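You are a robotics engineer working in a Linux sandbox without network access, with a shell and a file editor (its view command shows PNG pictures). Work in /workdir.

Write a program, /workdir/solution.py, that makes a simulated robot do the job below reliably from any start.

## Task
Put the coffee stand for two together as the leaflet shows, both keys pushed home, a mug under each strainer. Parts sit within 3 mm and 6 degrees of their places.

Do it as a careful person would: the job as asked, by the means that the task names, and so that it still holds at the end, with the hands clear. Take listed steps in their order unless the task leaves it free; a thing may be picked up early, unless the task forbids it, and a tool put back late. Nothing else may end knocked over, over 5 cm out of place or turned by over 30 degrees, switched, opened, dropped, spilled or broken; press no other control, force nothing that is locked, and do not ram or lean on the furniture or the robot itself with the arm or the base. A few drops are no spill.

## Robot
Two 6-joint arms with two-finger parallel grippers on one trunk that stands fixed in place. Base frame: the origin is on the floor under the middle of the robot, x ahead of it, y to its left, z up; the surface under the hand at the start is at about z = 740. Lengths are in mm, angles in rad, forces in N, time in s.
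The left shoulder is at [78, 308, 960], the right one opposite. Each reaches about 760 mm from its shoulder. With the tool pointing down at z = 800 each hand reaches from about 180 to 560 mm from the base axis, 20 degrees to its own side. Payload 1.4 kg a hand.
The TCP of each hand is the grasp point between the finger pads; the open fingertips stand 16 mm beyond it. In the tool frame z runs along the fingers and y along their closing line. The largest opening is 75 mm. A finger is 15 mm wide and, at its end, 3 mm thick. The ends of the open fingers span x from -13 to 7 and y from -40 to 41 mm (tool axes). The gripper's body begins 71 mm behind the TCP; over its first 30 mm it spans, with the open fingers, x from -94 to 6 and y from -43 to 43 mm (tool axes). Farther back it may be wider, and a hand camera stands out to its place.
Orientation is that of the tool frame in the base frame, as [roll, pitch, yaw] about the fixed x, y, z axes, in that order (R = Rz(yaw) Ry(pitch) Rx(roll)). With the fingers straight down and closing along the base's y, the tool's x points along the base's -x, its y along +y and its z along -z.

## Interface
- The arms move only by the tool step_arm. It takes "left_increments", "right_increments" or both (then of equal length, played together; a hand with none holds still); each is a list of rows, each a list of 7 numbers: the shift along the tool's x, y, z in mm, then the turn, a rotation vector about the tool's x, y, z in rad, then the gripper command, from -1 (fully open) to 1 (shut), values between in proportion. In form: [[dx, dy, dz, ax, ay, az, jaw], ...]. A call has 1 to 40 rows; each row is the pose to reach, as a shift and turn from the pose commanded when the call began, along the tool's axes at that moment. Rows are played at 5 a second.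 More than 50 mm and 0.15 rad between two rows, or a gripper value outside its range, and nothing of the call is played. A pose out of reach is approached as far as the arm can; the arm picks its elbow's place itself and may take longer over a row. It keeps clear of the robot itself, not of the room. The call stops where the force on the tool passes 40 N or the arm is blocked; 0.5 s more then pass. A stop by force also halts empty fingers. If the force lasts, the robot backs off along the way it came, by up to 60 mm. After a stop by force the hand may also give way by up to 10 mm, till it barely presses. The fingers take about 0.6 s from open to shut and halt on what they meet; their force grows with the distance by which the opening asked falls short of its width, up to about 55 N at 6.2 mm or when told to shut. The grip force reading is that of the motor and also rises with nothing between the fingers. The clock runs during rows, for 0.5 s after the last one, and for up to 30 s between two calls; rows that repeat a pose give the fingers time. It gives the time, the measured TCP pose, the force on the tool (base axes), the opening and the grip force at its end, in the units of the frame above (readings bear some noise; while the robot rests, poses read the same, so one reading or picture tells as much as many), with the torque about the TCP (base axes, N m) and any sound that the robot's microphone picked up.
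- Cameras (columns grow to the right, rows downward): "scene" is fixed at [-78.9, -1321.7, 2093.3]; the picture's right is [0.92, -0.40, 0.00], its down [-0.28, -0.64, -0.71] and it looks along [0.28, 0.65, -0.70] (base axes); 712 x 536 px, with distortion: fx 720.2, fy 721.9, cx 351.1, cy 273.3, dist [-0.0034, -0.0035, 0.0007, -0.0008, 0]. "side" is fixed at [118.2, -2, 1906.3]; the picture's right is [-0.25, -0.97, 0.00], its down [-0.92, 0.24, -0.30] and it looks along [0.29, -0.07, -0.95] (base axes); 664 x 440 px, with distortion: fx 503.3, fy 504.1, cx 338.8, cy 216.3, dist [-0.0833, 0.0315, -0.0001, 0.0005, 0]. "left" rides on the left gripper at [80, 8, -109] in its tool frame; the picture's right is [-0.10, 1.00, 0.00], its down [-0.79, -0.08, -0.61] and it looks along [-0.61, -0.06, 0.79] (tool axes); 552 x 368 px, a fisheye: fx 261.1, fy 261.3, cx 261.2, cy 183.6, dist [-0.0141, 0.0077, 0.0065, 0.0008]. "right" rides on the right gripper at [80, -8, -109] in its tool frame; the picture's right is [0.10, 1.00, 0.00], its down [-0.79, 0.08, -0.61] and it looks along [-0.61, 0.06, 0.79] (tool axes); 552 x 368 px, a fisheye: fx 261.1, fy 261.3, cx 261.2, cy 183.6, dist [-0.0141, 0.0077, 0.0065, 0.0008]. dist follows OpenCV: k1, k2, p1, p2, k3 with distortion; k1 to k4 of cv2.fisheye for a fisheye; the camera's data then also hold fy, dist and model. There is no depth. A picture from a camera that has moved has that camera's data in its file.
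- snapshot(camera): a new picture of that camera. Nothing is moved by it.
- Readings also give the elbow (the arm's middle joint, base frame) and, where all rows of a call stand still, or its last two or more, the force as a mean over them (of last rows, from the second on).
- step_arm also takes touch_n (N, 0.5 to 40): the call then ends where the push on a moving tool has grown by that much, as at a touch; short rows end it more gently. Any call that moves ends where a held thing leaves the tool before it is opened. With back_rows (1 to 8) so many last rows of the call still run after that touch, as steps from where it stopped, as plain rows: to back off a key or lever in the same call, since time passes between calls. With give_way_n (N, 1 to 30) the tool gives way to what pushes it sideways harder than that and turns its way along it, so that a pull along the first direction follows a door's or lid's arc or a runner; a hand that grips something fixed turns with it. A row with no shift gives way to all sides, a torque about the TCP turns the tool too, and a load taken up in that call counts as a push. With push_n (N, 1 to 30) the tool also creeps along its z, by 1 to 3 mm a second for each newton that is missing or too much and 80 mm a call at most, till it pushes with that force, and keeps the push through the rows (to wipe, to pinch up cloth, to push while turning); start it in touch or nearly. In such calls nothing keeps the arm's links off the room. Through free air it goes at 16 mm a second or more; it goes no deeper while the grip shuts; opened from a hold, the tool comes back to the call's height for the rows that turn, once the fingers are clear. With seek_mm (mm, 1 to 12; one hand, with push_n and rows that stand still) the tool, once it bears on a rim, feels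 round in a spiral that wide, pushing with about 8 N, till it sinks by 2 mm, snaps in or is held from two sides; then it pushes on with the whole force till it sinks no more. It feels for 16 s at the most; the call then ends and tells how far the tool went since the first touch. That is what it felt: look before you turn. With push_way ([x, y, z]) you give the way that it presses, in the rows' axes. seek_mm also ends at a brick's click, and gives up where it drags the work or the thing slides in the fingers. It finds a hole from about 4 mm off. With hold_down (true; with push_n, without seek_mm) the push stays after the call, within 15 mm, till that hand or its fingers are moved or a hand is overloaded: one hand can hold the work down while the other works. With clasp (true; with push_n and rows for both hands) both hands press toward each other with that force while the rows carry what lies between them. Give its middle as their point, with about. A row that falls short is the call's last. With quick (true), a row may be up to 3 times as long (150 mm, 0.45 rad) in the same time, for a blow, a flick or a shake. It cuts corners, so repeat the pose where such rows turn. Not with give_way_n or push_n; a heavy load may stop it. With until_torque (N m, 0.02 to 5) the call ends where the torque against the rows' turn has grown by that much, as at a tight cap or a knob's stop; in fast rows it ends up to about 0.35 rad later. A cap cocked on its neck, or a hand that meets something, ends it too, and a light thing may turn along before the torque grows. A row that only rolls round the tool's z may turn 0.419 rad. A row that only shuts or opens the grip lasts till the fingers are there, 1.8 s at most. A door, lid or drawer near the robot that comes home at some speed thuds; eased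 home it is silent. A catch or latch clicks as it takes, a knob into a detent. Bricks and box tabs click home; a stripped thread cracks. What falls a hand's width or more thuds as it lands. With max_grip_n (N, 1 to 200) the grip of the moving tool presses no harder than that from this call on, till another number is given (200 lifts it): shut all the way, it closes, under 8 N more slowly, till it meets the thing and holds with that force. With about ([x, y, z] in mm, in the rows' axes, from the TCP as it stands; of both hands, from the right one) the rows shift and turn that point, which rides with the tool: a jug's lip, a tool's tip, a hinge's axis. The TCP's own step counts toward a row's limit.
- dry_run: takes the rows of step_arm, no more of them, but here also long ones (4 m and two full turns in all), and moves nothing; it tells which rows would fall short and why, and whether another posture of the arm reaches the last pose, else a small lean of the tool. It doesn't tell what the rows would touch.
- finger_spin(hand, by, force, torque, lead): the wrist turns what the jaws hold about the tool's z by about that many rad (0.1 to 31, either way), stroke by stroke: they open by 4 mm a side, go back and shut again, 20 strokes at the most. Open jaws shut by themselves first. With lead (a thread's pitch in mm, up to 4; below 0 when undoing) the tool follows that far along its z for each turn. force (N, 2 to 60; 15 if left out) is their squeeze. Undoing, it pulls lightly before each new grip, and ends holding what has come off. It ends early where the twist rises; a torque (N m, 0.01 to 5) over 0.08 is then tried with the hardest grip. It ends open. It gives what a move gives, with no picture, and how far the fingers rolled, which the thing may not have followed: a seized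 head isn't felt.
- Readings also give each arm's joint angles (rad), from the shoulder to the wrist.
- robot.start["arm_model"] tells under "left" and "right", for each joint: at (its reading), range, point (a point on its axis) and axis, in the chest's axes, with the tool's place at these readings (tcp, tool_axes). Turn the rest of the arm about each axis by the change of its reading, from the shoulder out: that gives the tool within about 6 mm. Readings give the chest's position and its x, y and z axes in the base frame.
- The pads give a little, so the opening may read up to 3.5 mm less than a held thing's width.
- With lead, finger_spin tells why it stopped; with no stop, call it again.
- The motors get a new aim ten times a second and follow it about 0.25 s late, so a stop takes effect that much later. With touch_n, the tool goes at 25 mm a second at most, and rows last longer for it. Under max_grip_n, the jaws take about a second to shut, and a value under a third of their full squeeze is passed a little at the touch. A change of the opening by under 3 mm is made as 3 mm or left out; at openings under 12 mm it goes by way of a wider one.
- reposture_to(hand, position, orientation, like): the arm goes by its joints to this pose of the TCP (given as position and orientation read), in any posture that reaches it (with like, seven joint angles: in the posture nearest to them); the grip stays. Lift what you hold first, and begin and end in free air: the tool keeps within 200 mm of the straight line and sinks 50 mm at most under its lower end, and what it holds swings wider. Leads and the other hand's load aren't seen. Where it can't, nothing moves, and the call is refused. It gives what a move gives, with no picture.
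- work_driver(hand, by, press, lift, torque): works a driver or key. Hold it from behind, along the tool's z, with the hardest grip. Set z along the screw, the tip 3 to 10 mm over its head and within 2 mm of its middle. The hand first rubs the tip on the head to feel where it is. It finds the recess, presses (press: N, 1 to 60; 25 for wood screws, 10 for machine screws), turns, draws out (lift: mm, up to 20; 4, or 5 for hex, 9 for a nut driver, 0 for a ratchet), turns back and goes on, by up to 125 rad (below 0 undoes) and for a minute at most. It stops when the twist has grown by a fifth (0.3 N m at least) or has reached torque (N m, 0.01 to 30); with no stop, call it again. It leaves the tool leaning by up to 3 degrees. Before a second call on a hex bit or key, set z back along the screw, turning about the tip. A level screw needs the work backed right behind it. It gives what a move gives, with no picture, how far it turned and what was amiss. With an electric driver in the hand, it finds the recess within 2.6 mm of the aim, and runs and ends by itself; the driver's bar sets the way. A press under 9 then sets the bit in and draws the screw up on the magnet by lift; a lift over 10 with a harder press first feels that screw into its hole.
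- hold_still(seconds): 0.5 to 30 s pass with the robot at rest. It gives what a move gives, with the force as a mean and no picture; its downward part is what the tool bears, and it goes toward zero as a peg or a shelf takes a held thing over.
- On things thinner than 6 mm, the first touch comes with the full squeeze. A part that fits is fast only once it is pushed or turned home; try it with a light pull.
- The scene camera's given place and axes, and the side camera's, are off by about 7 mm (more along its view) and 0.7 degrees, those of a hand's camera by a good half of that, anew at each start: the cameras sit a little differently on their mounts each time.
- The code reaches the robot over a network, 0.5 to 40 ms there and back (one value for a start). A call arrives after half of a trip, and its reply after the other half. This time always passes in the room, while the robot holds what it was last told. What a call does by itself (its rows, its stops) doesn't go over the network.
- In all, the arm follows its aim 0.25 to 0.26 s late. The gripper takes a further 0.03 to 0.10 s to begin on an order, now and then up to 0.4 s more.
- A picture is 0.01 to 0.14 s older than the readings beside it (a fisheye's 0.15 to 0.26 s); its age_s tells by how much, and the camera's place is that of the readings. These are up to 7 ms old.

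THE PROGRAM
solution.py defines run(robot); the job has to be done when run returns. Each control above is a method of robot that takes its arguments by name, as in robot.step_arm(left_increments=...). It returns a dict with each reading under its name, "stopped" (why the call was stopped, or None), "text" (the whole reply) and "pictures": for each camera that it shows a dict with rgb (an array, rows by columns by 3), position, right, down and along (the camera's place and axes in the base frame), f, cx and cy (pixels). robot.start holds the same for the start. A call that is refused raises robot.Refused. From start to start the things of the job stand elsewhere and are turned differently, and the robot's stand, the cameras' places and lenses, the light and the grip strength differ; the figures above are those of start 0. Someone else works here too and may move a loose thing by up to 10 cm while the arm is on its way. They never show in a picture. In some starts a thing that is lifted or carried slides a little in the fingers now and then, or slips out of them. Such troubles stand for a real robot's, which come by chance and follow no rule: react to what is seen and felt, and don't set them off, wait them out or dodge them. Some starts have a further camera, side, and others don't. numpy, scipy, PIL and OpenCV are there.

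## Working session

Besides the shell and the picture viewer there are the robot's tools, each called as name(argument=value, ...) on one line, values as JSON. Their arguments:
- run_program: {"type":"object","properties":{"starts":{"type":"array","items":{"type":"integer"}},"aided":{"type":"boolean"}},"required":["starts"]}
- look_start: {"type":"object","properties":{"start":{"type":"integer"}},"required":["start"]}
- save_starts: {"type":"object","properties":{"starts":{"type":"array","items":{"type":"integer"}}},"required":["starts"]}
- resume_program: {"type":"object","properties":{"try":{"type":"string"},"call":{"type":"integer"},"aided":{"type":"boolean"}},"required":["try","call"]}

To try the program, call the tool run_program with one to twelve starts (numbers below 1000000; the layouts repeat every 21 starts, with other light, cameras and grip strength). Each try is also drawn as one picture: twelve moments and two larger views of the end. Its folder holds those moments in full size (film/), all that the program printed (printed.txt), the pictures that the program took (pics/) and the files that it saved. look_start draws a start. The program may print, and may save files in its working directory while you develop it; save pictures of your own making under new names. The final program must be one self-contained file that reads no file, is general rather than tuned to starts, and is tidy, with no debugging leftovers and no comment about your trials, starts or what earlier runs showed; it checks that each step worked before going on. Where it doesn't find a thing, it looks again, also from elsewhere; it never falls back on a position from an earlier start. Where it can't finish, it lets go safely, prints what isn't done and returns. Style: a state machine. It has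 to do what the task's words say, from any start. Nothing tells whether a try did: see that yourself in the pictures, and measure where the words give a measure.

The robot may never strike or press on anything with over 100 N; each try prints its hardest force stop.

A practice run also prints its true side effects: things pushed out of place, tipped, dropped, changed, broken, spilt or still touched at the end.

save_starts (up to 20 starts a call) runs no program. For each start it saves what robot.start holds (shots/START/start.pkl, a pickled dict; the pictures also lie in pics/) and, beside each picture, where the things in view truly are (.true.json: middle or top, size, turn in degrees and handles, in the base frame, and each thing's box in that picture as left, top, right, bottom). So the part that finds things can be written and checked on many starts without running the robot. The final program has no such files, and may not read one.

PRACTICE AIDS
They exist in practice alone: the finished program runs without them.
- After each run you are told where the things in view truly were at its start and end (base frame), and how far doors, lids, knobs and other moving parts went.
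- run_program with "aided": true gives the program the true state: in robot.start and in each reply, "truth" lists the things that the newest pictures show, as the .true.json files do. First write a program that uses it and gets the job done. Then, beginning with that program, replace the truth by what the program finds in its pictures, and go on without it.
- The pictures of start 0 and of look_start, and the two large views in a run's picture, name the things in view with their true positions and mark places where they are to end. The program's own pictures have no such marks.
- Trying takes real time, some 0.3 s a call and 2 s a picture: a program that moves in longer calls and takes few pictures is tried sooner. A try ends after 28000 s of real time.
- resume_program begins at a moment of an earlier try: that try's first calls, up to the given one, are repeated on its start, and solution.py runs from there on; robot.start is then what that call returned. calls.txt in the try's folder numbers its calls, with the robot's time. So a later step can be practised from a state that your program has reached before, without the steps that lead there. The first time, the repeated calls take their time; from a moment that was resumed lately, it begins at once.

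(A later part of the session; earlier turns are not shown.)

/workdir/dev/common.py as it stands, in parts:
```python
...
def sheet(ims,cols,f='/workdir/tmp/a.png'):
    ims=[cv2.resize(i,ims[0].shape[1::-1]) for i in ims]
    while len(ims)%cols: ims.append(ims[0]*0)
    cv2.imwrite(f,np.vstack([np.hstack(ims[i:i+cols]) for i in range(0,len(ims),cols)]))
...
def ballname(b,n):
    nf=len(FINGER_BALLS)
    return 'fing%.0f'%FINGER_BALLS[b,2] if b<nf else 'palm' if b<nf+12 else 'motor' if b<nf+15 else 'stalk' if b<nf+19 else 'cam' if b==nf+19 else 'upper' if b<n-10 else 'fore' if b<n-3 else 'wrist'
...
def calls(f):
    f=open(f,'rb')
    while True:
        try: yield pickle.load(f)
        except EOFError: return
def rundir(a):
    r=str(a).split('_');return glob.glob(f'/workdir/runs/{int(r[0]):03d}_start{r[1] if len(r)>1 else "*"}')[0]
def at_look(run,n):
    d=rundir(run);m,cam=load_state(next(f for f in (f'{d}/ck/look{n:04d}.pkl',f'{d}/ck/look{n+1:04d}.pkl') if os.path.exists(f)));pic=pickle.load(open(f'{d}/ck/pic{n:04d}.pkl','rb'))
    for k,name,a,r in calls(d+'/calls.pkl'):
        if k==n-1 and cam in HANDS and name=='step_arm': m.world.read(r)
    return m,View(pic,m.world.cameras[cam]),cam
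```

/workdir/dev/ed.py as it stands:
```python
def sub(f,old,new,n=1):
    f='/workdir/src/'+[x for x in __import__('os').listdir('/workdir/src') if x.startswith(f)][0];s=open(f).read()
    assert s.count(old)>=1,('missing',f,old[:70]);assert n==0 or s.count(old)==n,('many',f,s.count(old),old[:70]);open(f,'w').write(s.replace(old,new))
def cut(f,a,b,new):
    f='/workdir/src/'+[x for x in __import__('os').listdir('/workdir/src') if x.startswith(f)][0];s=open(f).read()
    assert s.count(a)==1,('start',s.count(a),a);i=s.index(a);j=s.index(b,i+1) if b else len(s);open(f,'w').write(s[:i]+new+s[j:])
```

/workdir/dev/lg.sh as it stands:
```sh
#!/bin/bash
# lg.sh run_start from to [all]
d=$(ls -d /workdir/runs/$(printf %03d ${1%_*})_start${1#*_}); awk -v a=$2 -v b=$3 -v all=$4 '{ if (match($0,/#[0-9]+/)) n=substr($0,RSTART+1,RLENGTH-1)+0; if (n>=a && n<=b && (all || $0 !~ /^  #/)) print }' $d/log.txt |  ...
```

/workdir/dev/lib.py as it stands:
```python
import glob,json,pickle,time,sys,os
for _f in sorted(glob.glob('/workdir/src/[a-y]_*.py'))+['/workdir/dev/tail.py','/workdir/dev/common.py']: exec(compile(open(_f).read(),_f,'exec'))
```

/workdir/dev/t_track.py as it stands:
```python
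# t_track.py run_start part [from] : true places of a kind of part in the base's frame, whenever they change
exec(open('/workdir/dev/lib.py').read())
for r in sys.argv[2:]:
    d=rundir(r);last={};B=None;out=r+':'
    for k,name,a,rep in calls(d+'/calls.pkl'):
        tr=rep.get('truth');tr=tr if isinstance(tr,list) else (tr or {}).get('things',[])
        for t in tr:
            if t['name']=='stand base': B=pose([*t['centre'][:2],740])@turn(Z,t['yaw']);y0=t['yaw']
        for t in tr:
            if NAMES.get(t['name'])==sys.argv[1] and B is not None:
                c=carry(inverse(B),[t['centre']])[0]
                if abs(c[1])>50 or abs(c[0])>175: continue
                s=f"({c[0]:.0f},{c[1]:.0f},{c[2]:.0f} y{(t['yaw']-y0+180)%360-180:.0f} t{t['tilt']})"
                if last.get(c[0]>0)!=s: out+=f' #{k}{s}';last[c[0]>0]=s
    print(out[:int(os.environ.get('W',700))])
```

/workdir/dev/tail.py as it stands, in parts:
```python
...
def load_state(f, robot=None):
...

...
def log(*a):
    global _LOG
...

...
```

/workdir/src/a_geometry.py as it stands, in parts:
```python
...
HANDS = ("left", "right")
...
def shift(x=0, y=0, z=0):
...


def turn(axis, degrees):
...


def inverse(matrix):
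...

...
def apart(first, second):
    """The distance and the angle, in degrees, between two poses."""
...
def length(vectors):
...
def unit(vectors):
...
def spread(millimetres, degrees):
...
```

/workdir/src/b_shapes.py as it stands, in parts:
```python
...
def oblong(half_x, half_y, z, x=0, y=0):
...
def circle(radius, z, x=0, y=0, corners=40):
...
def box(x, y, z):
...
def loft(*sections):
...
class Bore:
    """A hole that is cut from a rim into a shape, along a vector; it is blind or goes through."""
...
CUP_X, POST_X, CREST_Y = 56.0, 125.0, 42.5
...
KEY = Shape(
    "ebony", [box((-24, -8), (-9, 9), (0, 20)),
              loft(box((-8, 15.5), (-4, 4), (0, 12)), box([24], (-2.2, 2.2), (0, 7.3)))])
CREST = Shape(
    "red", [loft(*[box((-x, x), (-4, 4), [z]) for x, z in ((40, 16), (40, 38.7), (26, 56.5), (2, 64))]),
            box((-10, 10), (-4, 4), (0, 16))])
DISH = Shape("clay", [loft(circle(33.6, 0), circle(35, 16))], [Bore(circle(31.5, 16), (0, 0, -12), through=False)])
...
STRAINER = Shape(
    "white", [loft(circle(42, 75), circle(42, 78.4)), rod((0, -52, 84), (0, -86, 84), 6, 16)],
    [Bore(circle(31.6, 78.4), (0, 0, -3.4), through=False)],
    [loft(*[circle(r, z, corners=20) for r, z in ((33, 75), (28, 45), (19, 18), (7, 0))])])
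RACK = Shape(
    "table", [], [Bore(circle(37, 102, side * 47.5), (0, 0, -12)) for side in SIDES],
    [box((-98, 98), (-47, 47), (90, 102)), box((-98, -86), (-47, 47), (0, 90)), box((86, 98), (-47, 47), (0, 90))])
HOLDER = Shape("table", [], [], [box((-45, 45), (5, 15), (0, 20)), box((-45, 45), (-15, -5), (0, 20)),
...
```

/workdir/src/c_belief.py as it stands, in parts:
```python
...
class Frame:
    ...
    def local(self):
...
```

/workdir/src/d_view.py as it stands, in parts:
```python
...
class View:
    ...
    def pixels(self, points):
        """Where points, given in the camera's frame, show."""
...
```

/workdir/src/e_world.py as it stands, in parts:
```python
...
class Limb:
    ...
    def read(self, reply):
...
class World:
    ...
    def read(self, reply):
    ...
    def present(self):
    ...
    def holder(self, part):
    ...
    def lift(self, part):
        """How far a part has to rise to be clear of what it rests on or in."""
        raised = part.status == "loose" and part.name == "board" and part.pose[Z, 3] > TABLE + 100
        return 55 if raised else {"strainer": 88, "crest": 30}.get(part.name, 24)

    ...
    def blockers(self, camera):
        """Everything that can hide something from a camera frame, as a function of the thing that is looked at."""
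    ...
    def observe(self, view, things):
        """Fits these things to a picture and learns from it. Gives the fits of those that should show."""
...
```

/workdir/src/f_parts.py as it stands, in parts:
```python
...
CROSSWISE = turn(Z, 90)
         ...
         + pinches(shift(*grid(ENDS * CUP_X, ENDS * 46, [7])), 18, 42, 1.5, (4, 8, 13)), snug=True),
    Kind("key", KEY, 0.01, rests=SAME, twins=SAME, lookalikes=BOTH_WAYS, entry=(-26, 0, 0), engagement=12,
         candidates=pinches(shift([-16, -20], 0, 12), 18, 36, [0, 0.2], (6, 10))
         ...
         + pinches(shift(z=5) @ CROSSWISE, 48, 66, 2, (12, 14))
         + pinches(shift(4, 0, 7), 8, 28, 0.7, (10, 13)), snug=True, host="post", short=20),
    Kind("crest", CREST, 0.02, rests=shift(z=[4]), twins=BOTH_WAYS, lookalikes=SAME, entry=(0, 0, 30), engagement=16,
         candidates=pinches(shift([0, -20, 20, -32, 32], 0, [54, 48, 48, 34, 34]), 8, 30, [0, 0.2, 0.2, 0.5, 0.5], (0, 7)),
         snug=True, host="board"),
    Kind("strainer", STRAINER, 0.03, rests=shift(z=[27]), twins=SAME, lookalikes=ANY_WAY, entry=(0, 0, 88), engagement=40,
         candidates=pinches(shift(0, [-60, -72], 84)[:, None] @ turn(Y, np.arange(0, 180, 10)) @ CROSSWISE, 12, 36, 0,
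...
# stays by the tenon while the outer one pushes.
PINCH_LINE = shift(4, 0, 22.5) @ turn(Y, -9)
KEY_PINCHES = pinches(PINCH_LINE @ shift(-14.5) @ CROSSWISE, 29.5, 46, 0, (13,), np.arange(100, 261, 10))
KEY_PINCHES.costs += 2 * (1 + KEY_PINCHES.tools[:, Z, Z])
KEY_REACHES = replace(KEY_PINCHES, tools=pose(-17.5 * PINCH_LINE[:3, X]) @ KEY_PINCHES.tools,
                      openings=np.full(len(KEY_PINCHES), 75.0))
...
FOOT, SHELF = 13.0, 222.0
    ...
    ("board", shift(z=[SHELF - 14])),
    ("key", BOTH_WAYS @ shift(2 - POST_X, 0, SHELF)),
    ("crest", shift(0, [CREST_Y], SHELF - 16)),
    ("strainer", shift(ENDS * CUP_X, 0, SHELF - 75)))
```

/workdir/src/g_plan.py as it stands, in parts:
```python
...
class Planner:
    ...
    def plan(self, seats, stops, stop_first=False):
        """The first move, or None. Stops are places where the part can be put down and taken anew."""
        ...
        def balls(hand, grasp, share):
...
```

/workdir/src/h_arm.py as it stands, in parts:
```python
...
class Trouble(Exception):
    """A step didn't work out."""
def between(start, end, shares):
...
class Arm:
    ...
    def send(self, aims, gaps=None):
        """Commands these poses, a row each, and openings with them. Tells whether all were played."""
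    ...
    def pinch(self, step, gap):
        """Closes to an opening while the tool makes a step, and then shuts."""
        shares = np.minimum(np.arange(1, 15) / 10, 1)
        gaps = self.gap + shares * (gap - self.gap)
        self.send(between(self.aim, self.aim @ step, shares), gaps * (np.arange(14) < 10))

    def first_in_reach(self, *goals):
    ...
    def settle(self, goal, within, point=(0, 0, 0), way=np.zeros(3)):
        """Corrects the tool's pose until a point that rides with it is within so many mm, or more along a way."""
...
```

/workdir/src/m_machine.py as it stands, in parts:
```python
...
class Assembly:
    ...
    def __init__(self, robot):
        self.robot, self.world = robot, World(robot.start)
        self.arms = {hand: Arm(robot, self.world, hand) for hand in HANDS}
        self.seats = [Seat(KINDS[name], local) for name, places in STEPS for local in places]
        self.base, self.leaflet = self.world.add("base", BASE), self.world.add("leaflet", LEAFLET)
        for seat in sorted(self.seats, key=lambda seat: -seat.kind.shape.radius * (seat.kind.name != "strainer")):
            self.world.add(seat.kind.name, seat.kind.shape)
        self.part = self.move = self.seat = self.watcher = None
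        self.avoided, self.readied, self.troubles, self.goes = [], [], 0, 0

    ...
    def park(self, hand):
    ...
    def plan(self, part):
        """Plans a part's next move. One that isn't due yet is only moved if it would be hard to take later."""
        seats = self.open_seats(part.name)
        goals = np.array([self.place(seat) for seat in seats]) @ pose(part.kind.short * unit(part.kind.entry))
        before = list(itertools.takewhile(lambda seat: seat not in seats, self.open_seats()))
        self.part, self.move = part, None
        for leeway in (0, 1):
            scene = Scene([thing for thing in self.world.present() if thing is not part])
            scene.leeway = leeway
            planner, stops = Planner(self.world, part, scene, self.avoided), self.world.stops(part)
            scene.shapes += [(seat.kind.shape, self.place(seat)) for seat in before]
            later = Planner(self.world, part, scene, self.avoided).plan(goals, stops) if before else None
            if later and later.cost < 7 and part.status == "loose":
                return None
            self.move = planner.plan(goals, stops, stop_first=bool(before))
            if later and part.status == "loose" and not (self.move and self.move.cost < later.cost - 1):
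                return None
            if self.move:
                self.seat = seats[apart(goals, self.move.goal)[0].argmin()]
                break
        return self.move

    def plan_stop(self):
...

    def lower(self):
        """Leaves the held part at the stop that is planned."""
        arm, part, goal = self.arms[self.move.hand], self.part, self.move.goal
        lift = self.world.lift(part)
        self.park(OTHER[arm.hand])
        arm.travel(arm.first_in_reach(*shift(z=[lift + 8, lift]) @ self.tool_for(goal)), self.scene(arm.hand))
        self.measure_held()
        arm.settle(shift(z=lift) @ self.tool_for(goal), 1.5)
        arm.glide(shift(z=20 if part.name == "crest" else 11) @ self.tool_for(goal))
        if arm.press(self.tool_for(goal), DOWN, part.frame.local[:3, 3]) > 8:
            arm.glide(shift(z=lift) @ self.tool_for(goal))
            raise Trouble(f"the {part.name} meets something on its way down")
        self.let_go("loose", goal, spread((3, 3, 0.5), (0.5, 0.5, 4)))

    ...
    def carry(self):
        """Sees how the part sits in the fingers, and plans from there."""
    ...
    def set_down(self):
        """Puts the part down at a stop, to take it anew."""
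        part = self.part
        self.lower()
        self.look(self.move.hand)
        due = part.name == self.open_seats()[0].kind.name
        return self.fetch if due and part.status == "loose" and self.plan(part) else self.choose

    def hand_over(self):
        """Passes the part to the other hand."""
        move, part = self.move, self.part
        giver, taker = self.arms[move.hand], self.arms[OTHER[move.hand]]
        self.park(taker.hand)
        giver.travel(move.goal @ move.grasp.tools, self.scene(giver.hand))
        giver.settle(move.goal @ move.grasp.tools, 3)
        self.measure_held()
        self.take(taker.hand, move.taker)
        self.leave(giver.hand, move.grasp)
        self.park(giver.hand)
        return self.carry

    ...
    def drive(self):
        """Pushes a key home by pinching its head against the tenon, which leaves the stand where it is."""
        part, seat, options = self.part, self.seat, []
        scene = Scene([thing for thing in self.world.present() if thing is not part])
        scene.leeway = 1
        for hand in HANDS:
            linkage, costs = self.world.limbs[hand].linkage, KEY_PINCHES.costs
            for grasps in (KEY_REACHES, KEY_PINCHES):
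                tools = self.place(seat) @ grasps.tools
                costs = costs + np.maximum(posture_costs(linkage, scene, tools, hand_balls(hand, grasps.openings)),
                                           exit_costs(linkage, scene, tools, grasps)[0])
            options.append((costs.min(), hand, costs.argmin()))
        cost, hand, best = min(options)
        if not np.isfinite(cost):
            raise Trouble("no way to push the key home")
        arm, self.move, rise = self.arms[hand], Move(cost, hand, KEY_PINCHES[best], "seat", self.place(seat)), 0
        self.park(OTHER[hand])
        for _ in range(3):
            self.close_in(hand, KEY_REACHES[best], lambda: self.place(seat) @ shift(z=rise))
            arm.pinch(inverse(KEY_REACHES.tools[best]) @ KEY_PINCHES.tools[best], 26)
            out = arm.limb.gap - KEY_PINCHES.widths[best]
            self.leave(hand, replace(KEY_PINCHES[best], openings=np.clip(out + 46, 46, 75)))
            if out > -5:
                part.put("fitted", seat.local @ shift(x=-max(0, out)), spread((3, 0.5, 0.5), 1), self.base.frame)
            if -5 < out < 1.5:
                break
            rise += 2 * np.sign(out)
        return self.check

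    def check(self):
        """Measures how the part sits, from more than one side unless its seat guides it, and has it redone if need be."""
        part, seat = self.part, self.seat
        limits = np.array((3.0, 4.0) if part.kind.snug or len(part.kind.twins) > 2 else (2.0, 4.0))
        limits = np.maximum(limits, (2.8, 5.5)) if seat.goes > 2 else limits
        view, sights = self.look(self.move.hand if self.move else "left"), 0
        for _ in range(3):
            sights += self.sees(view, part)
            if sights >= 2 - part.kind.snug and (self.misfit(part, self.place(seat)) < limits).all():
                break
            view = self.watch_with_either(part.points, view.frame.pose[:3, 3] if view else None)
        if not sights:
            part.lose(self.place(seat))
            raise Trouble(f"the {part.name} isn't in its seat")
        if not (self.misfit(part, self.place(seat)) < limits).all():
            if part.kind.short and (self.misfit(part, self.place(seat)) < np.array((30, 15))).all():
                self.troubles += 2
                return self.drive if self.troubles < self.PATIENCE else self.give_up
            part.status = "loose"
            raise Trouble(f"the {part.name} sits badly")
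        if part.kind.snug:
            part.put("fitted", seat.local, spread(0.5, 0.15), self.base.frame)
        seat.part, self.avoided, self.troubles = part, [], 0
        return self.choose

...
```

```bash
cd /workdir; export OMP_NUM_THREADS=1; W=140 dev/lg.sh 17_7 1672 1682 | grep -v "^STATE" | cut -c1-130| head -6;  W=140 dev/lg.sh 17_14 968 978 | grep -v "^STATE" | cut -c1-130 | head -6; python3 dev/t_track.py post 17_7 | tr ' ' '\n' | head -0; python3 - <<'E'
import pickle
for s,ks in ((7,(1670,1671,1672,1680)),(14,(966,967,968,1084,1085,1086,1095)),(8,(789,790,791,800))):
  f=open(f'/workdir/runs/017_start{s}/calls.pkl','rb')
  while True:
    k,n,a,r=pickle.load(f)
    if k>ks[-1]: break
    tr=r.get('truth');tr=tr if isinstance(tr,list) else (tr or {}).get('things',[])
    if k in ks: print(s,k,[(t['name'][-4:],t['centre'][1],t['tilt']) for t in tr if t['name'] in('wooden key','stand post','top board') and t['centre'][2]>860])
E
python3 dev/zoom.py 4 330 $(python3 - <<'E'
import re
out=[]
for s in (7,14,20,9):
    T=open(f'/workdir/runs/017_start{s}/log.txt').read();i=T.index('check key')
    out.append(f"17_{s}:"+','.join(re.findall(r'LOOK #(\d+)',T[i:])[:1]))
print(*out)
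E
)
```

```text
LOOK #1680 right 1.9s boa:0.73/590 lea:0.62/116 pos:0.69/101 str:0.79/89 pos:0.74/85 mug:0.79/78 mug:0.71/61 str:0.64/55 bas:0.86/
 key fitted in base [124.8 0.1 221.9 0.8 -0.6 179.] sd [0.43 0.47 0.39 0.9 0.68 0.8]
 TRUTH [126. 0. 232.] yaw 179.0 tilt 0 est-truth [-1.1 0. -0.1] base [445.0, 100.0] -90.0
LOOK #1682 side 1.3s boa:0.73/391 lea:0.91/124 bas:0.81/92 str:0.75/79 str:0.82/78 mug:0.78/35 cre:0.87/34 mug:0.73/33 key:0.88/31
 key fitted in base [123. 0. 222. 0. 0. 180.] sd [0.5 0.5 0.5 0.15 0.15 0.15]
 TRUTH [126. 0. 232.] yaw 179.0 tilt 0 est-truth [-3. -0. -0.] base [445.0, 100.0] -90.0
LOOK #976 left 2.0s boa:0.70/570 pos:0.70/100 lea:0.71/99 mug:0.69/90 mug:0.66/87 pos:0.70/78 bas:0.70/64 cre:0.81/43 key:0.64/48 
 key fitted in base [-125.6 -0. 221.8 0.3 -0.9 0.9] sd [0.43 0.48 0.39 0.92 0.72 0.83]
 TRUTH [-126. 0. 232.] yaw 0.0 tilt 0 est-truth [0.3 -0.1 -0.2] base [445.0, 0.0] -90.0
LOOK #978 side 1.0s boa:0.73/295 lea:0.91/208 bas:0.77/132 str:0.82/77 str:0.82/65 mug:0.77/28 cre:0.85/24 pos:0.73/22 key:0.85/22
 key fitted in base [-123. 0. 222. 0. -0. 0.] sd [0.48 0.47 0.5 0.15 0.15 0.15]
 TRUTH [-126. 0. 232.] yaw 0.0 tilt 0 est-truth [3. 0. 0.] base [445.0, 0.0] -90.0
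7 1670 [('post', 225.0, 0), ('post', -25.0, 0), (' key', -46.0, 0), ('oard', 100.0, 0)]
7 1671 [('post', 223.0, 1), ('post', -27.0, 1), (' key', -29.0, 1), ('oard', 97.0, 0)]
7 1672 [('post', 225.0, 0), ('post', -25.0, 0), (' key', -26.0, 0), ('oard', 100.0, 0)]
7 1680 [('post', 225.0, 0), ('post', -25.0, 0), (' key', -26.0, 0), ('oard', 100.0, 0)]
14 966 [('post', -125.0, 0), ('post', 125.0, 0), (' key', 147.0, 0), ('oard', 0.0, 0)]
14 967 [('post', -124.0, 1), ('post', 126.0, 1), (' key', 128.0, 1), ('oard', 3.0, 0)]
14 968 [('post', -125.0, 0), ('post', 125.0, 0), (' key', 126.0, 0), ('oard', 0.0, 0)]
14 1084 [('post', -125.0, 0), (' key', -147.0, 0), ('post', 125.0, 0), (' key', 125.0, 0), ('oard', 0.0, 0)]
14 1085 [('post', -127.0, 1), (' key', -128.0, 1), ('post', 123.0, 1), (' key', 125.0, 0), ('oard', -3.0, 0)]
14 1086 [('post', -125.0, 0), (' key', -126.0, 0), ('post', 125.0, 0), (' key', 128.0, 0), ('oard', 0.0, 0)]
14 1095 [('post', -125.0, 0), (' key', -126.0, 0), ('post', 125.0, 0), (' key', 128.0, 0), ('oard', 0.0, 0)]
8 789 [('post', -375.0, 0), (' key', -106.0, 0), ('post', -125.0, 0), (' key', -376.0, 0), ('oard', -250.0, 0)]
8 790 [('post', -372.0, 2), (' key', -119.0, 2), ('post', -122.0, 2), (' key', -373.0, 0), ('oard', -244.0, 0)]
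8 791 [('post', -375.0, 0), (' key', -124.0, 0), ('post', -125.0, 0), (' key', -379.0, 0), ('oard', -250.0, 0)]
8 800 [('post', -375.0, 0), (' key', -124.0, 0), ('post', -125.0, 0), (' key', -379.0, 0), ('oard', -250.0, 0)]
```

View /workdir/tmp/a.png

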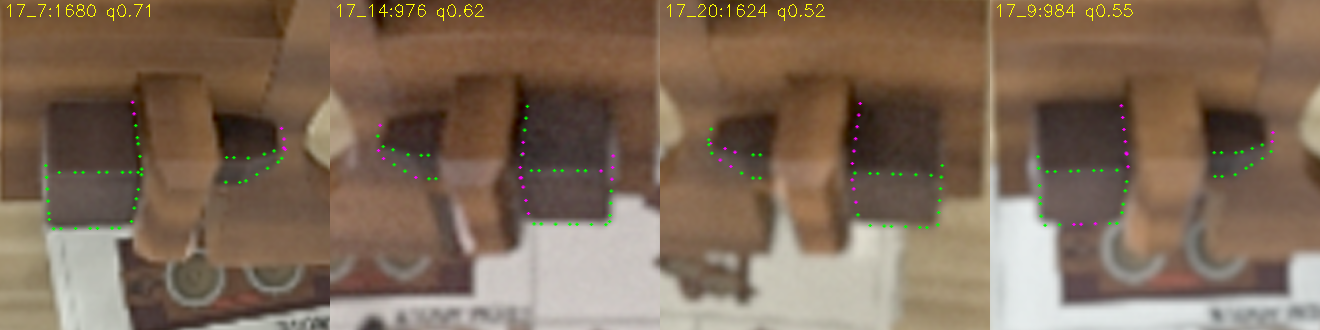

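```bash
cd /workdir; export OMP_NUM_THREADS=1; python3 - <<'E'
exec(open('/workdir/dev/ed.py').read())
sub('b','''[box((-24, -8), (-9, 9), (0, 20)),
              loft(box((-8, 15.5),''','''[box((-24, -6), (-9, 9), (0, 20)),
              loft(box((-6, 15.5),''')
sub('b','''((40, 16), (40, 38.7), (26, 56.5), (2, 64))]),
            box((-10, 10), (-4, 4), (0, 16))])''','''((40, 12), (40, 37.5), (26, 56.3), (1, 64))]),
            loft(oblong(8.8, 3, 0), oblong(10, 4, 1.5), oblong(10, 4, 12))])''')
sub('f','entry=(-26, 0, 0), engagement=12,','entry=(-27, 0, 0), engagement=13,')
sub('f','short=20),','short=17),')
sub('f','entry=(0, 0, 30), engagement=16,','entry=(0, 0, 25), engagement=12,')
sub('f','shift(2 - POST_X, 0, SHELF)','shift(-POST_X, 0, SHELF)')
sub('f','shift(0, [CREST_Y], SHELF - 16)','shift(0, [CREST_Y], SHELF - 12)')
sub('f','shift(4, 0, 22.5) @ turn(Y, -9)','shift(6, 0, 22.5) @ turn(Y, -9)')
sub('f','shift(-14.5) @ CROSSWISE','shift(-15) @ CROSSWISE')
sub('h','''        """Closes to an opening while the tool makes a step, and then shuts."""
        shares = np.minimum(np.arange(1, 15) / 10, 1)
        gaps = self.gap + shares * (gap - self.gap)
        self.send(between(self.aim, self.aim @ step, shares), gaps * (np.arange(14) < 10))
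''','''        """Closes to an opening while the tool makes a step, squeezes, and eases off again. Gives the least gap."""
        shares = np.minimum(np.arange(1, 19) / 14, 1)
        gaps = self.gap + shares * (gap - self.gap) - 8 * (np.arange(18) >= 14)
        self.send(between(self.aim, self.aim @ step, shares), gaps)
        least = self.limb.gap
        self.send(np.repeat([self.aim], 18, 0), np.minimum(least + np.repeat(np.arange(-3, 15, 3.2), 3), 75))
        return least
''')
sub('m','''            arm.pinch(inverse(KEY_REACHES.tools[best]) @ KEY_PINCHES.tools[best], 26)
            out = arm.limb.gap - KEY_PINCHES.widths[best]
''','''            out = arm.pinch(inverse(KEY_REACHES.tools[best]) @ KEY_PINCHES.tools[best], 29) - KEY_PINCHES.widths[best]
''')
sub('m','''        self.part, self.move = part, None
        for leeway in (0, 1):
''','''        self.part, self.move, roomy = part, None, None
        for leeway in (0, 1):
''')
sub('m','''            if self.move:
                self.seat = seats[apart(goals, self.move.goal)[0].argmin()]
                break
        return self.move
''','''            if self.move and (self.move.ending == "seat" or not self.transfers or part.status == "loose"):
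                break
            roomy = self.move = roomy or self.move
        if self.move:
            self.seat = seats[apart(goals, self.move.goal)[0].argmin()]
        return self.move
''')
sub('m','self.avoided, self.readied, self.troubles, self.goes = [], [], 0, 0','self.avoided, self.readied, self.troubles, self.goes, self.transfers = [], [], 0, 0, 0')
sub('m','''        part = self.part
        self.lower()
''','''        part = self.part
        self.count_transfer()
        self.lower()
''')
sub('m','''        self.park(taker.hand)
        giver.travel''','''        self.count_transfer()
        self.park(taker.hand)
        giver.travel''')
sub('m','''    def lower(self):''','''    def count_transfer(self):
        self.transfers += 1
        if self.transfers % 7 == 0:
            raise Trouble(f"the {self.part.name} keeps changing hands")

    def lower(self):''')
sub('m','seat.part, self.avoided, self.troubles = part, [], 0','seat.part, self.avoided, self.troubles, self.transfers = part, [], 0, 0')
E
W=150 dev/lg.sh 17_20 2238 2400 | grep -E "^PLAN|TRUTH|^STATE|^ strainer" | sed -E 's/ real=[0-9]+//; s/ base \[[0-9.]+, .*//; s/ sd \[[^]]*\]//' | sed -n '8,40p' | cut -c1-130; python3 dev/zoom.py 4 330 $(python3 - <<'E'
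import re
T=open(f'/workdir/runs/017_start20/log.txt').read();i=T.index('line_up strainer');j=T.index('check strainer')
print('17_20:'+','.join(re.findall(r'LOOK #(\d+)',T[i:])[:2]+re.findall(r'LOOK #(\d+)',T[j:])[:2]))
E
)
```

```text
 TRUTH [449. -35. 162.] yaw 91.0 tilt 1 est-truth [1.3 2.1 -7.3]
PLAN strainer 0.4s right w12 tcp[-5.4 -73.9 88.] z[0.74 0.38 -0.56] > stop [464.7 -523.1 765.] cost 5.3
STATE #2267 t=2302 set_down strainer
 strainer held in base [423.6 -30. 118.6 3.9 0.1 33.3] off grasp [0.2 0. -2. 0.2 -2.8 2.1]
 TRUTH [435. -55. 166.] yaw 30.0 tilt 4 est-truth [1.6 3.7 -4.]
 strainer loose in base [426. -33. 23.2 -0.1 0.5 32.5]
 TRUTH [439. -51. 72.] yaw 30.0 tilt 0 est-truth [-0.9 -0.4 -3.8]
PLAN strainer 0.5s right w12 tcp[-0.9 -77.6 86.5] z[0.22 0.77 -0.6] > seat [496.8 -153.4 888.4] cost 1.7
STATE #2297 t=2329 fetch strainer
 strainer loose in base [426.9 -32.9 23.2 -0.2 0.4 32.]
 TRUTH [439. -51. 72.] yaw 30.0 tilt 0 est-truth [-0.2 -0.3 -3.8]
STATE #2323 t=2356 carry strainer
 strainer held in base [426.7 -35.9 108.5 -2.8 -0.2 31.8] off grasp [3.1 -0.7 1.5 0.8 -2.4 0.3]
 TRUTH [437. -51. 159.] yaw 31.0 tilt 0 est-truth [0.5 -1.5 -4.6]
PLAN strainer 0.1s right w12 tcp[0.8 -78.4 83.6] z[0.22 0.79 -0.57] > seat [496.6 -153.2 888.4] cost 0.8
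STATE #2325 t=2356 bring strainer
 strainer held in base [57.3 -5.2 232.2 -2. -0.5 -0.3] off grasp [4. -0.4 0.1 0.7 -4.2 1.1]
 TRUTH [57. -25. 284.] yaw 0.0 tilt 2 est-truth [-0.2 -0.7 -6.1]
 strainer held in base [56.2 -9.1 233.5 -1. 0.7 -0.5] off grasp [0.5 -0.1 3.6 1.2 -3.4 -0.2]
 TRUTH [57. -25. 284.] yaw 0.0 tilt 2 est-truth [-0.4 -5.3 -5.2]
STATE #2335 t=2378 line_up strainer
 strainer held in base [55.7 -3.4 197. 0.9 0.2 0.1] off grasp [1.4 0.1 3.9 1. -2.7 -0.3]
 TRUTH [57. -22. 245.] yaw 0.0 tilt 3 est-truth [-1. -4.1 -3.4]
 strainer held in base [56.6 0.7 197. 1.3 -0.3 0.] off grasp [3.4 -0.1 0.9 0.5 -2.3 -0.]
 TRUTH [57. -22. 245.] yaw 0.0 tilt 3 est-truth [-0.6 -0.3 -3.5]
STATE #2344 t=2384 insert strainer
 strainer held in base [56.2 -1.1 148. -0.7 -0.1 0.2] off grasp [3.7 -0.1 0.5 0.9 -2.9 0.5]
 TRUTH [57. -22. 198.] yaw 0.0 tilt 2 est-truth [-0.7 -0.5 -4.8]
 strainer held in base [56.6 0.2 148.5 -0.3 -0.2 0.2] off grasp [4. -0. -0.1 0.8 -2.5 0.5]
 TRUTH [57. -22. 198.] yaw 0.0 tilt 2 est-truth [-0.5 0.4 -4.4]
STATE #2369 t=2403 release strainer
STATE #2376 t=2411 check strainer
 strainer fitted in base [57.9 -0.9 148.3 -1.5 -2.7 1.2]
```

View /workdir/tmp/a.png

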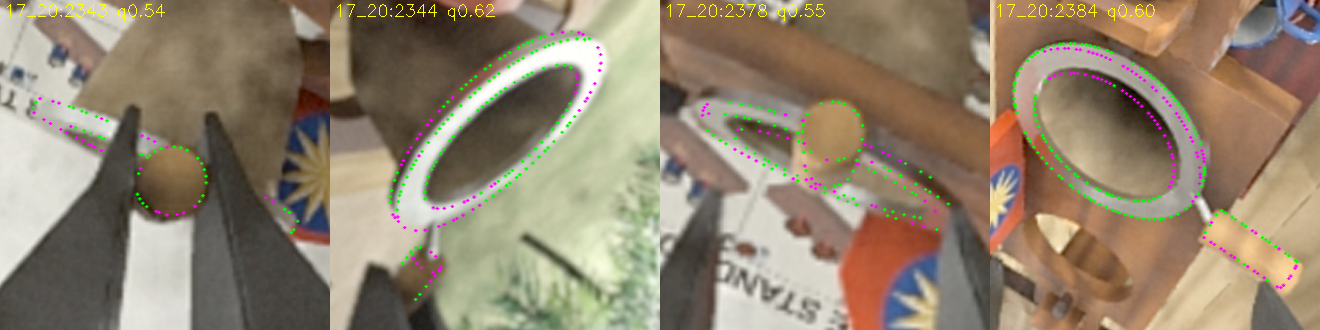

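```bash
cd /workdir; export OMP_NUM_THREADS=1; cat > tmp/rect.py <<'E'
exec(open('/workdir/dev/lib.py').read())
import re
# strainer views that are the most side-on, laid into the plane through its axis, by the TRUE pose
C=[]
for s in (20,5,8,15):
    T=open(f'/workdir/runs/017_start{s}/log.txt').read()
    for g in list(re.finditer(r'LOOK #(\d+) (left|right).*\n +strainer (held|fitted).*\n +TRUTH \[(.*?)\] yaw (\S+) tilt (\d+)',T))[:26]:
        if int(g[6])>2: continue
        m,v,cam=at_look(f'17_{s}',int(g[1]));p=m.part;e=inverse(inverse(v.frame.pose)@p.pose)[:3,3]-[0,0,70]
        C.append((abs(unit(e)[2])+(1-abs(unit(e)[0]))+length(e)/600,s,int(g[1]),g[4],float(g[5])))
C.sort();ims=[]
for _,s,n,c,yaw in [C[0],C[2],C[5]]:
    m,v,cam=at_look(f'17_{s}',n);w=m.world;w.observe(v,[t for t in w.present() if t.shape.clear]);p=m.part
    R=inverse(v.frame.pose)@p.pose;k=3.1;print(s,n,inverse(R)[:3,3].round(),(inverse(m.base.pose)@p.pose)[:3,3].round(1),c)
    y,z=np.meshgrid(np.arange(-92,50,1/k),np.arange(100,-10,-1/k));u=v.pixels(carry(R,np.c_[np.zeros(y.size),y.ravel(),z.ravel()])).astype('f').reshape(*y.shape,2)
    im=cv2.remap(np.ascontiguousarray(v.rgb[...,::-1]),u,None,cv2.INTER_CUBIC)
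    for a in range(-90,41,10):
        for b in range(0,91,10): cv2.circle(im,(int((a+92)*k),int((100-b)*k)),1+(a==0 or b==80),(0,255,0),-1)
    ims.append(im)
sheet(ims,3)
E
python3 tmp/rect.py; python3 dev/t_track.py strainer 17_20 | grep -oE "#2(36|37)[0-9]\([^)]*\)" | tr '\n' ' '; W=150 dev/lg.sh 17_15 2037 2115 all | grep -E "^PLAN|TRUTH|^ #2(08|09|10)|TROU|^ strainer" | sed -E 's/ base \[[0-9.]+, .*//; s/ sd \[[^]]*\]//; s/ g[0-9].*//' | tail -22 | cut -c1-110
```

```text
8 2563 [-205.  -67.   80.] [ 52.1  -4.6 233.3]  54. -30. 283.
5 2714 [-221.    9.  116.] [ 56.4  -5.  193.5]  57. -30. 242.
8 2541 [-203.  -60.  126.] [ 59.   -2.3 195.3]  58. -28. 244.
#2362(56,-21,198 y0 t2) #2363(56,-21,198 y0 t3) #2364(56,-21,198 y0 t2) #2365(56,-21,198 y0 t3) #2366(57,-22,198 y0 t2) #2370(57,-23,197 y-1 t0)  strainer held in base [425.2 -33.4 115. -0.7 0.5 45.1] off grasp [-1. 0.4 7.6 -2.5 2.7 0.1]
 TRUTH [444. -47. 158.] yaw 46.0 tilt 4 est-truth [-3.1 -1.3 2.1]
 #2094 2446.7 r n2 d[-1.6 -1.4 3.1] p[413.4 -486.8 944.8] F[1. -0.5 0.1]
 #2095 2447.4 r n1 d[-1.1 -4.8 9.6] p[413. -486.2 937.] F[0.2 0. -0.1]
 #2096 2448.2 r n1 d[-1.4 -5.9 12.2] p[412.4 -487.3 921.5] F[1.4 0.9 1.9]
 #2097 2448.9 r n1 d[-0.3 -5. 9.4] p[412.3 -485.2 910.4] F[-5.8 2.2 -1.9]
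 #2098 2449.7 r n1 d[-1.2 -4.2 9.7] p[413.7 -486.2 901.5] F[-0.4 0. 1.3]
 #2099 2450.4 r n1 d[-1.5 -6.1 10.6] p[412.4 -487.5 889.] F[3.2 -1. 1.1]
 #2100 2451.2 r n1 d[-0.1 -5.9 9.7] p[412.9 -485.4 877.9] F[0.2 -1.5 1.7]
 #2101 2451.9 r n1 d[-1.5 -5.4 9.9] p[411.7 -485. 866.2] F[-3.8 2.8 0.8]
 #2102 2452.7 r n1 d[-0.3 -1.4 3.1] p[413.5 -485.9 866.] F[-1.5 0.8 0.7]
 #2103 2453.4 r n1 d[-0.6 -2.2 2.7] p[414. -486.1 865.9] F[-0.9 -0.8 4.2]
 #2104 2454.1 r n1 d[-0.7 -2.5 2.6] p[413.8 -486.3 865.6] F[-0.5 0. 6.2]
 #2105 2454.9 r n1 d[-0.6 -2.5 2.7] p[413.5 -485.9 865.1] F[-3.6 0.1 9.3]
 #2106 2455.8 r n2 d[1.9 7.1 -8.1] p[413.8 -486. 866.1] F[0.1 0.3 3.2]
 #2107 2456.6 r n1 d[1. 4.6 -9.9] p[409.9 -483. 867.9] F[-3.1 1.8 -1.8]
 #2108 2457.5 r n2 d[2. 10.1 -14.3] p[412.6 -485.4 886.5] F[0.7 0.1 -1.8]
 #2109 2458.2 r n1 d[1.4 5.6 -10.5] p[413. -484.9 897.9] F[1.3 -0.5 -2.1]
TROUBLE the strainer meets something on its way down
 strainer held in base [427.6 -32.6 110. -0.3 0.5 44.7] off grasp [-0.7 0.5 7.3 -2.7 2.7 -0.1]
 TRUTH [445. -47. 153.] yaw 46.0 tilt 4 est-truth [-1.7 -0.9 2.1]
PLAN strainer 0.5s right w12 tcp[0.9 -71.2 83.] z[0.38 0.05 -0.92] > stop [461.9 -431.8 765.] cost 10.0
```

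View /workdir/tmp/a.png

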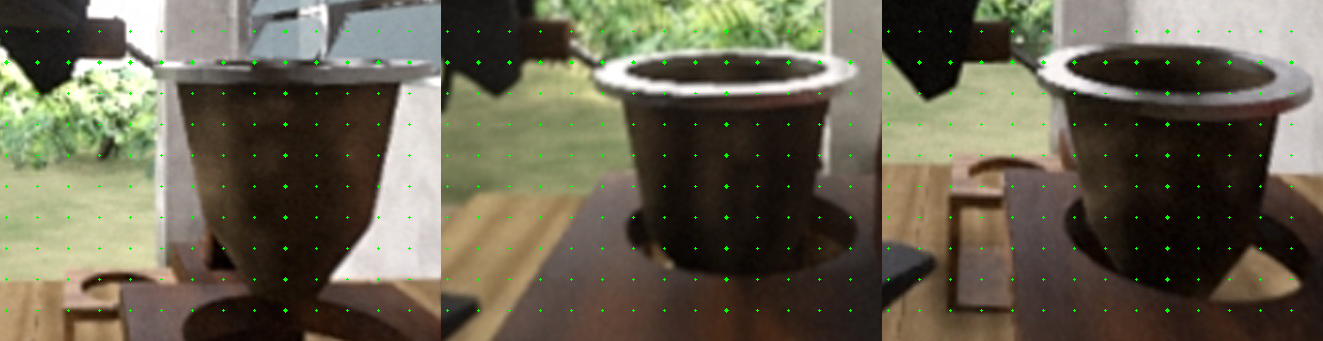

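```bash
cd /workdir; export OMP_NUM_THREADS=1; python3 - <<'E'
exec(open('/workdir/dev/ed.py').read())
sub('b','loft(circle(42, 75), circle(42, 78.4))','loft(circle(42, 70), circle(42, 74))')
sub('b','Bore(circle(31.6, 78.4), (0, 0, -3.4), through=False)','Bore(circle(31.6, 74), (0, 0, -4), through=False)')
sub('b','((33, 75), (28, 45), (19, 18), (7, 0))','((33, 70), (25.5, 27), (10.5, 0))')
sub('b','Bore(circle(37, 102, side * 47.5), (0, 0, -12))','Bore(circle(37, 97, side * 47.5), (0, 0, -12))')
sub('b','[box((-98, 98), (-47, 47), (90, 102)), box((-98, -86), (-47, 47), (0, 90)), box((86, 98), (-47, 47), (0, 90))]','[box((-98, 98), (-47, 47), (85, 97)), box((-98, -86), (-47, 47), (0, 85)), box((86, 98), (-47, 47), (0, 85))]')
sub('f','SHELF - 75)','SHELF - 70)')
sub('f','entry=(0, 0, 88), engagement=40,','entry=(0, 0, 82), engagement=40,')
sub('e','{"strainer": 88,','{"strainer": 84,')
sub('m','part.frame.local[:3, 3]) > 8:','part.frame.local[:3, 3]) > (12 if part.name == "strainer" else 8):')
E
cat > dev/t_free.py <<'E'
# t_free.py part run_start.. : free fits near the logged estimate, against truth (base frame), by camera role
exec(open('/workdir/dev/lib.py').read())
import re
np.set_printoptions(precision=1,suppress=True);name=sys.argv[1];E={}
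for r in sys.argv[2:]:
    T=open(rundir(r)+'/log.txt').read()
    for g in list(re.finditer(r'LOOK #(\d+) (left|right).*\n +'+name+r' (\w+).*\n +TRUTH \[(.*?)\] yaw (\S+) tilt (\d+)',T))[:int(os.environ.get('N',24))]:
        m,v,cam=at_look(r,int(g[1]));w=m.world;p=m.part;w.observe(v,[t for t in w.present() if t.shape.clear and t is not p])
        P,f=settle(v,p.shape,p.pose,spread(3,2),w.blockers(v.frame)(p));mid=p.shape.middle if name!='mug' else [11,0,31]
        if f.points>15: E.setdefault(g[3]+('' if w.holder(p) and cam==w.holder(p).hand else '*'),[]).append([*(carry(inverse(m.base.pose)@P,[mid])[0]-np.fromstring(g[4],sep=' ')),10*f.quality])
for k,e in E.items(): print(k,len(e),'mean',np.mean(e,0),'sd',np.std(e,0))
E
python3 dev/t_free.py strainer 17_20 17_5 17_8 & grep -h -B1 "^!!" runs/017_start{8,20,14,18,9,0}/log.txt | grep -v "^--" | sed -E 's/ +/ /g' | cut -c1-170 | awk 'NR<=14'; wait
```

```text
 #2550 2827.2 r n1 d[1.8 0.7 3.2] p[ 364.8 -302.1 987.8] F[ 0.1 -2.9 3.4] g12.7 50.2 
!! None | right hand out of reach, approached as far as the arm can: row 1 (row 1: the arm would meet the other arm; short by 3.0 mm and 0.0 rad) right joints allow a tur
 #2581 2870.5 r n1 d[2. 1. 2.6] p[ 365.1 -303.7 986.2] F[ 0.3 -1.5 4.1] g12.7 50.6 
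!! None | right hand out of reach, approached as far as the arm can: row 1 (row 1: the arm would meet the other arm; short by 4.0 mm and 0.0 rad) right joints allow a tur
 #3369 3527.7 r n1 d[1.1 1.8 2.8] p[ 367.3 -305.1 988.9] F[-0.3 -1.9 3.3] g12.9 50.1 
!! None | right hand out of reach, approached as far as the arm can: row 1 (row 1: the arm would meet the other arm; short by 4.0 mm and 0.0 rad) right joints allow a tur
 #2943 3028.8 l n3 d[41. 6.8 12.4] p[446.3 -63.6 988.4] F[-9.4 3. -2.3] g12.7 54.1 
!! stopped in row 3 (left hand): the arm was blocked; the commanded pose is now the measured one | left joints allow a turn about the tool's z of: [0.873, -0.349] stops s
 #434 544.2 l n17 d[ 141. 111. -137.2] p[317.4 -43.3 867.1] F[0.1 0.6 1. ] g0.0 39.0 
!! stopped in row 6 (left hand): the held thing left the tool; the commanded pose is now the measured one | left joints allow a turn about the tool's z of: [1.396, -2.793
 #1251 1431.7 r n13 d[-154.7 317. -160. ] p[ 391.1 23.7 1035.7] F[-1.2 -2.6 -0.2] g75.0 0.0 
!! None | right hand out of reach, approached as far as the arm can: row 13 (row 13: the arm would meet the other arm; short by 7.0 mm and 0.017 rad) right joints allow a
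 #396 501.8 l n17 d[ -28.6 -131.8 35.6] p[370.6 -22.3 884.8] F[ 0.1 -0.7 1.4] g75.0 0.0 
!! None | left hand out of reach, approached as far as the arm can: row 7 (row 7: the arm would meet the other arm; short by 4.0 mm and 0.035 rad) left joints allow a tur
loose* 11 mean [-0.9 -0.6 -0.4  7.4] sd [1.2 2.1 1.4 0.6]
held 34 mean [ 0.1 -1.4 -0.3  5.7] sd [2.1 2.7 1.7 0.6]
held* 23 mean [ 0.2  2.  -1.   7.2] sd [1.5 1.3 0.9 1. ]
fitted* 4 mean [ 0.8 -0.4  1.   6.6] sd [1.4 2.2 1.3 0.3]
```

```bash
cd /workdir; export OMP_NUM_THREADS=1; cat > tmp/gap.py <<'E'
exec(open('/workdir/dev/lib.py').read())
for r,n in (('17_8',2550),('17_8',2581),('17_8',3369),('17_14',1251),('17_18',396),('17_20',2943)):
    d=rundir(r);f=max((f for f in glob.glob(d+'/ck/[0-9]*.pkl') if int(os.path.basename(f)[:4])<n));m,_=load_state(f)
    for k,name,a,rep in calls(d+'/calls.pkl'):
        if k==n: m.world.read(rep);break
    A,B=(m.world.limbs[h].balls() for h in HANDS);G=cdist(A[:,:3],B[:,:3])-A[:,3:]-B[:,3];i,j=np.unravel_index(G.argmin(),G.shape)
    print(r,n,'gap %.0f'%G.min(),ballname(i,len(A)),ballname(j,len(B)),end=' | ')
E
python3 tmp/gap.py; echo; for a in "7 576 760" "20 520 700"; do set -- $a; W=150 dev/lg.sh 17_$1 $2 $3 | grep -E "^PLAN|TRUTH|^STATE" | sed -E 's/ real=[0-9]+//; s/ base \[[0-9.]+, .*//; s/ t=[0-9]+//; s/STATE //; s/ post//; s/TRUTH//; s/est-truth/e/; s/\. / /g' | tail -n +7 | head -24 | tr '\n' '|' | cut -c1-1250; echo; done
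```

```text
17_8 2550 gap -6 fing-18 palm | 17_8 2581 gap -4 fing-18 palm | 17_8 3369 gap -7 fing-18 palm | 17_14 1251 gap 20 fore wrist | 17_18 396 gap 12 wrist upper | 17_20 2943 gap 114 fing-62 fing14 | 
PLAN 0.7s left w50 tcp[13.5 -0.2 108.6] z[-1 -0 0.08] > stop [219.4 54.8 749.] cost 6.9|#593 set_down|  [136 -154 39.] yaw 176.0 tilt 91 e [-0.1 0.4 -2.]|  [141 -154 9.] yaw -144.0 tilt 90 e [-0.3 -1.4 -0.4]|PLAN 0.2s right w50 tcp[11.5 0 118.2] z[-0.82 0 -0.57] > seat [440.2 226.2 753.5] cost 2.7|#622 fetch|  [141 -154 9.] yaw -144.0 tilt 90 e [-0.2 -1.3 -0.4]|#640 carry|  [141 -154 31.] yaw 24.0 tilt 90 e [-0.2 -0.8 -0.6]|PLAN 0.0s right w50 tcp[12.1 0.1 118.9] z[-0.82 -0.01 -0.58] > seat [440.2 226.2 753.5] cost 1.6|#642 bring|  [-124 -2 166.] yaw -180.0 tilt 0 e [-1.9 0.8 0.6]|  [-124 -2 166.] yaw -180.0 tilt 0 e [-0.4 0.7 0.8]|#654 line_up|  [-126 -1 157.] yaw -179.0 tilt 1 e [-0.3 0.8 0.3]|  [-126 -1 157.] yaw -179.0 tilt 1 e [0.1 0.8 0.3]|#660 insert|#676 line_up|  [-124 0 158.] yaw -178.0 tilt 0 e [-1 1.1 -0.5]|  [-124 0 158.] yaw -178.0 tilt 0 e [-0.2 1 -0.5]|#682 insert|#689 line_up|  [-125 -1 158.] yaw -178.0 tilt 0 e [-0.1 1.1 0.1]|  [-125 -1 158.] yaw -178.0 tilt 0 e [0.3 1 0.1]|

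PLAN 0.8s left w50 tcp[11.9 -0.1 106.8] z[-0.97 -0 0.26] > stop [311.6 144.9 749.] cost 7.0|#537 set_down|  [-352 -146 39.] yaw -75.0 tilt 90 e [-2.8 0.6 -1.3]|  [-350 -142 9.] yaw -21.0 tilt 90 e [0.2 -1.4 0.]|PLAN 0.2s left w50 tcp[12.7 0 163.] z[-0.94 0 -0.34] > seat [496.5 -222.5 754.1] cost 3.2|#562 fetch|  [-350 -142 9.] yaw -21.0 tilt 90 e [-0.2 -1 -0.2]|#577 carry|  [-350 -145 32.] yaw -122.0 tilt 90 e [-0.9 -0 -0.9]|PLAN 0.1s left w50 tcp[13 0.1 163.3] z[-0.94 -0.01 -0.33] > seat [496.4 -222.5 754.1] cost 1.7|#579 bring|  [122 2 165.] yaw 1.0 tilt 1 e [0.8 -0.8 0.2]|  [122 2 166.] yaw 1.0 tilt 0 e [1.3 -0.1 -0.2]|#588 line_up|  [127 -3 156.] yaw -2.0 tilt 0 e [-0.8 2.2 1.]|  [127 -3 156.] yaw -2.0 tilt 0 e [-0.6 2 0.6]|#594 insert|#611 line_up|  [124 0 157.] yaw -1.0 tilt 0 e [0.9 -0.2 1.4]|  [124 0 157.] yaw -1.0 tilt 0 e [0.5 0.6 0.8]|#617 insert|#635 line_up|  [124 0 156.] yaw -2.0 tilt 0 e [0.3 -0.3 -1.4]|  [124 0 156.] yaw -2.0 tilt 0 e [1.3 -1 -0.2]|
```

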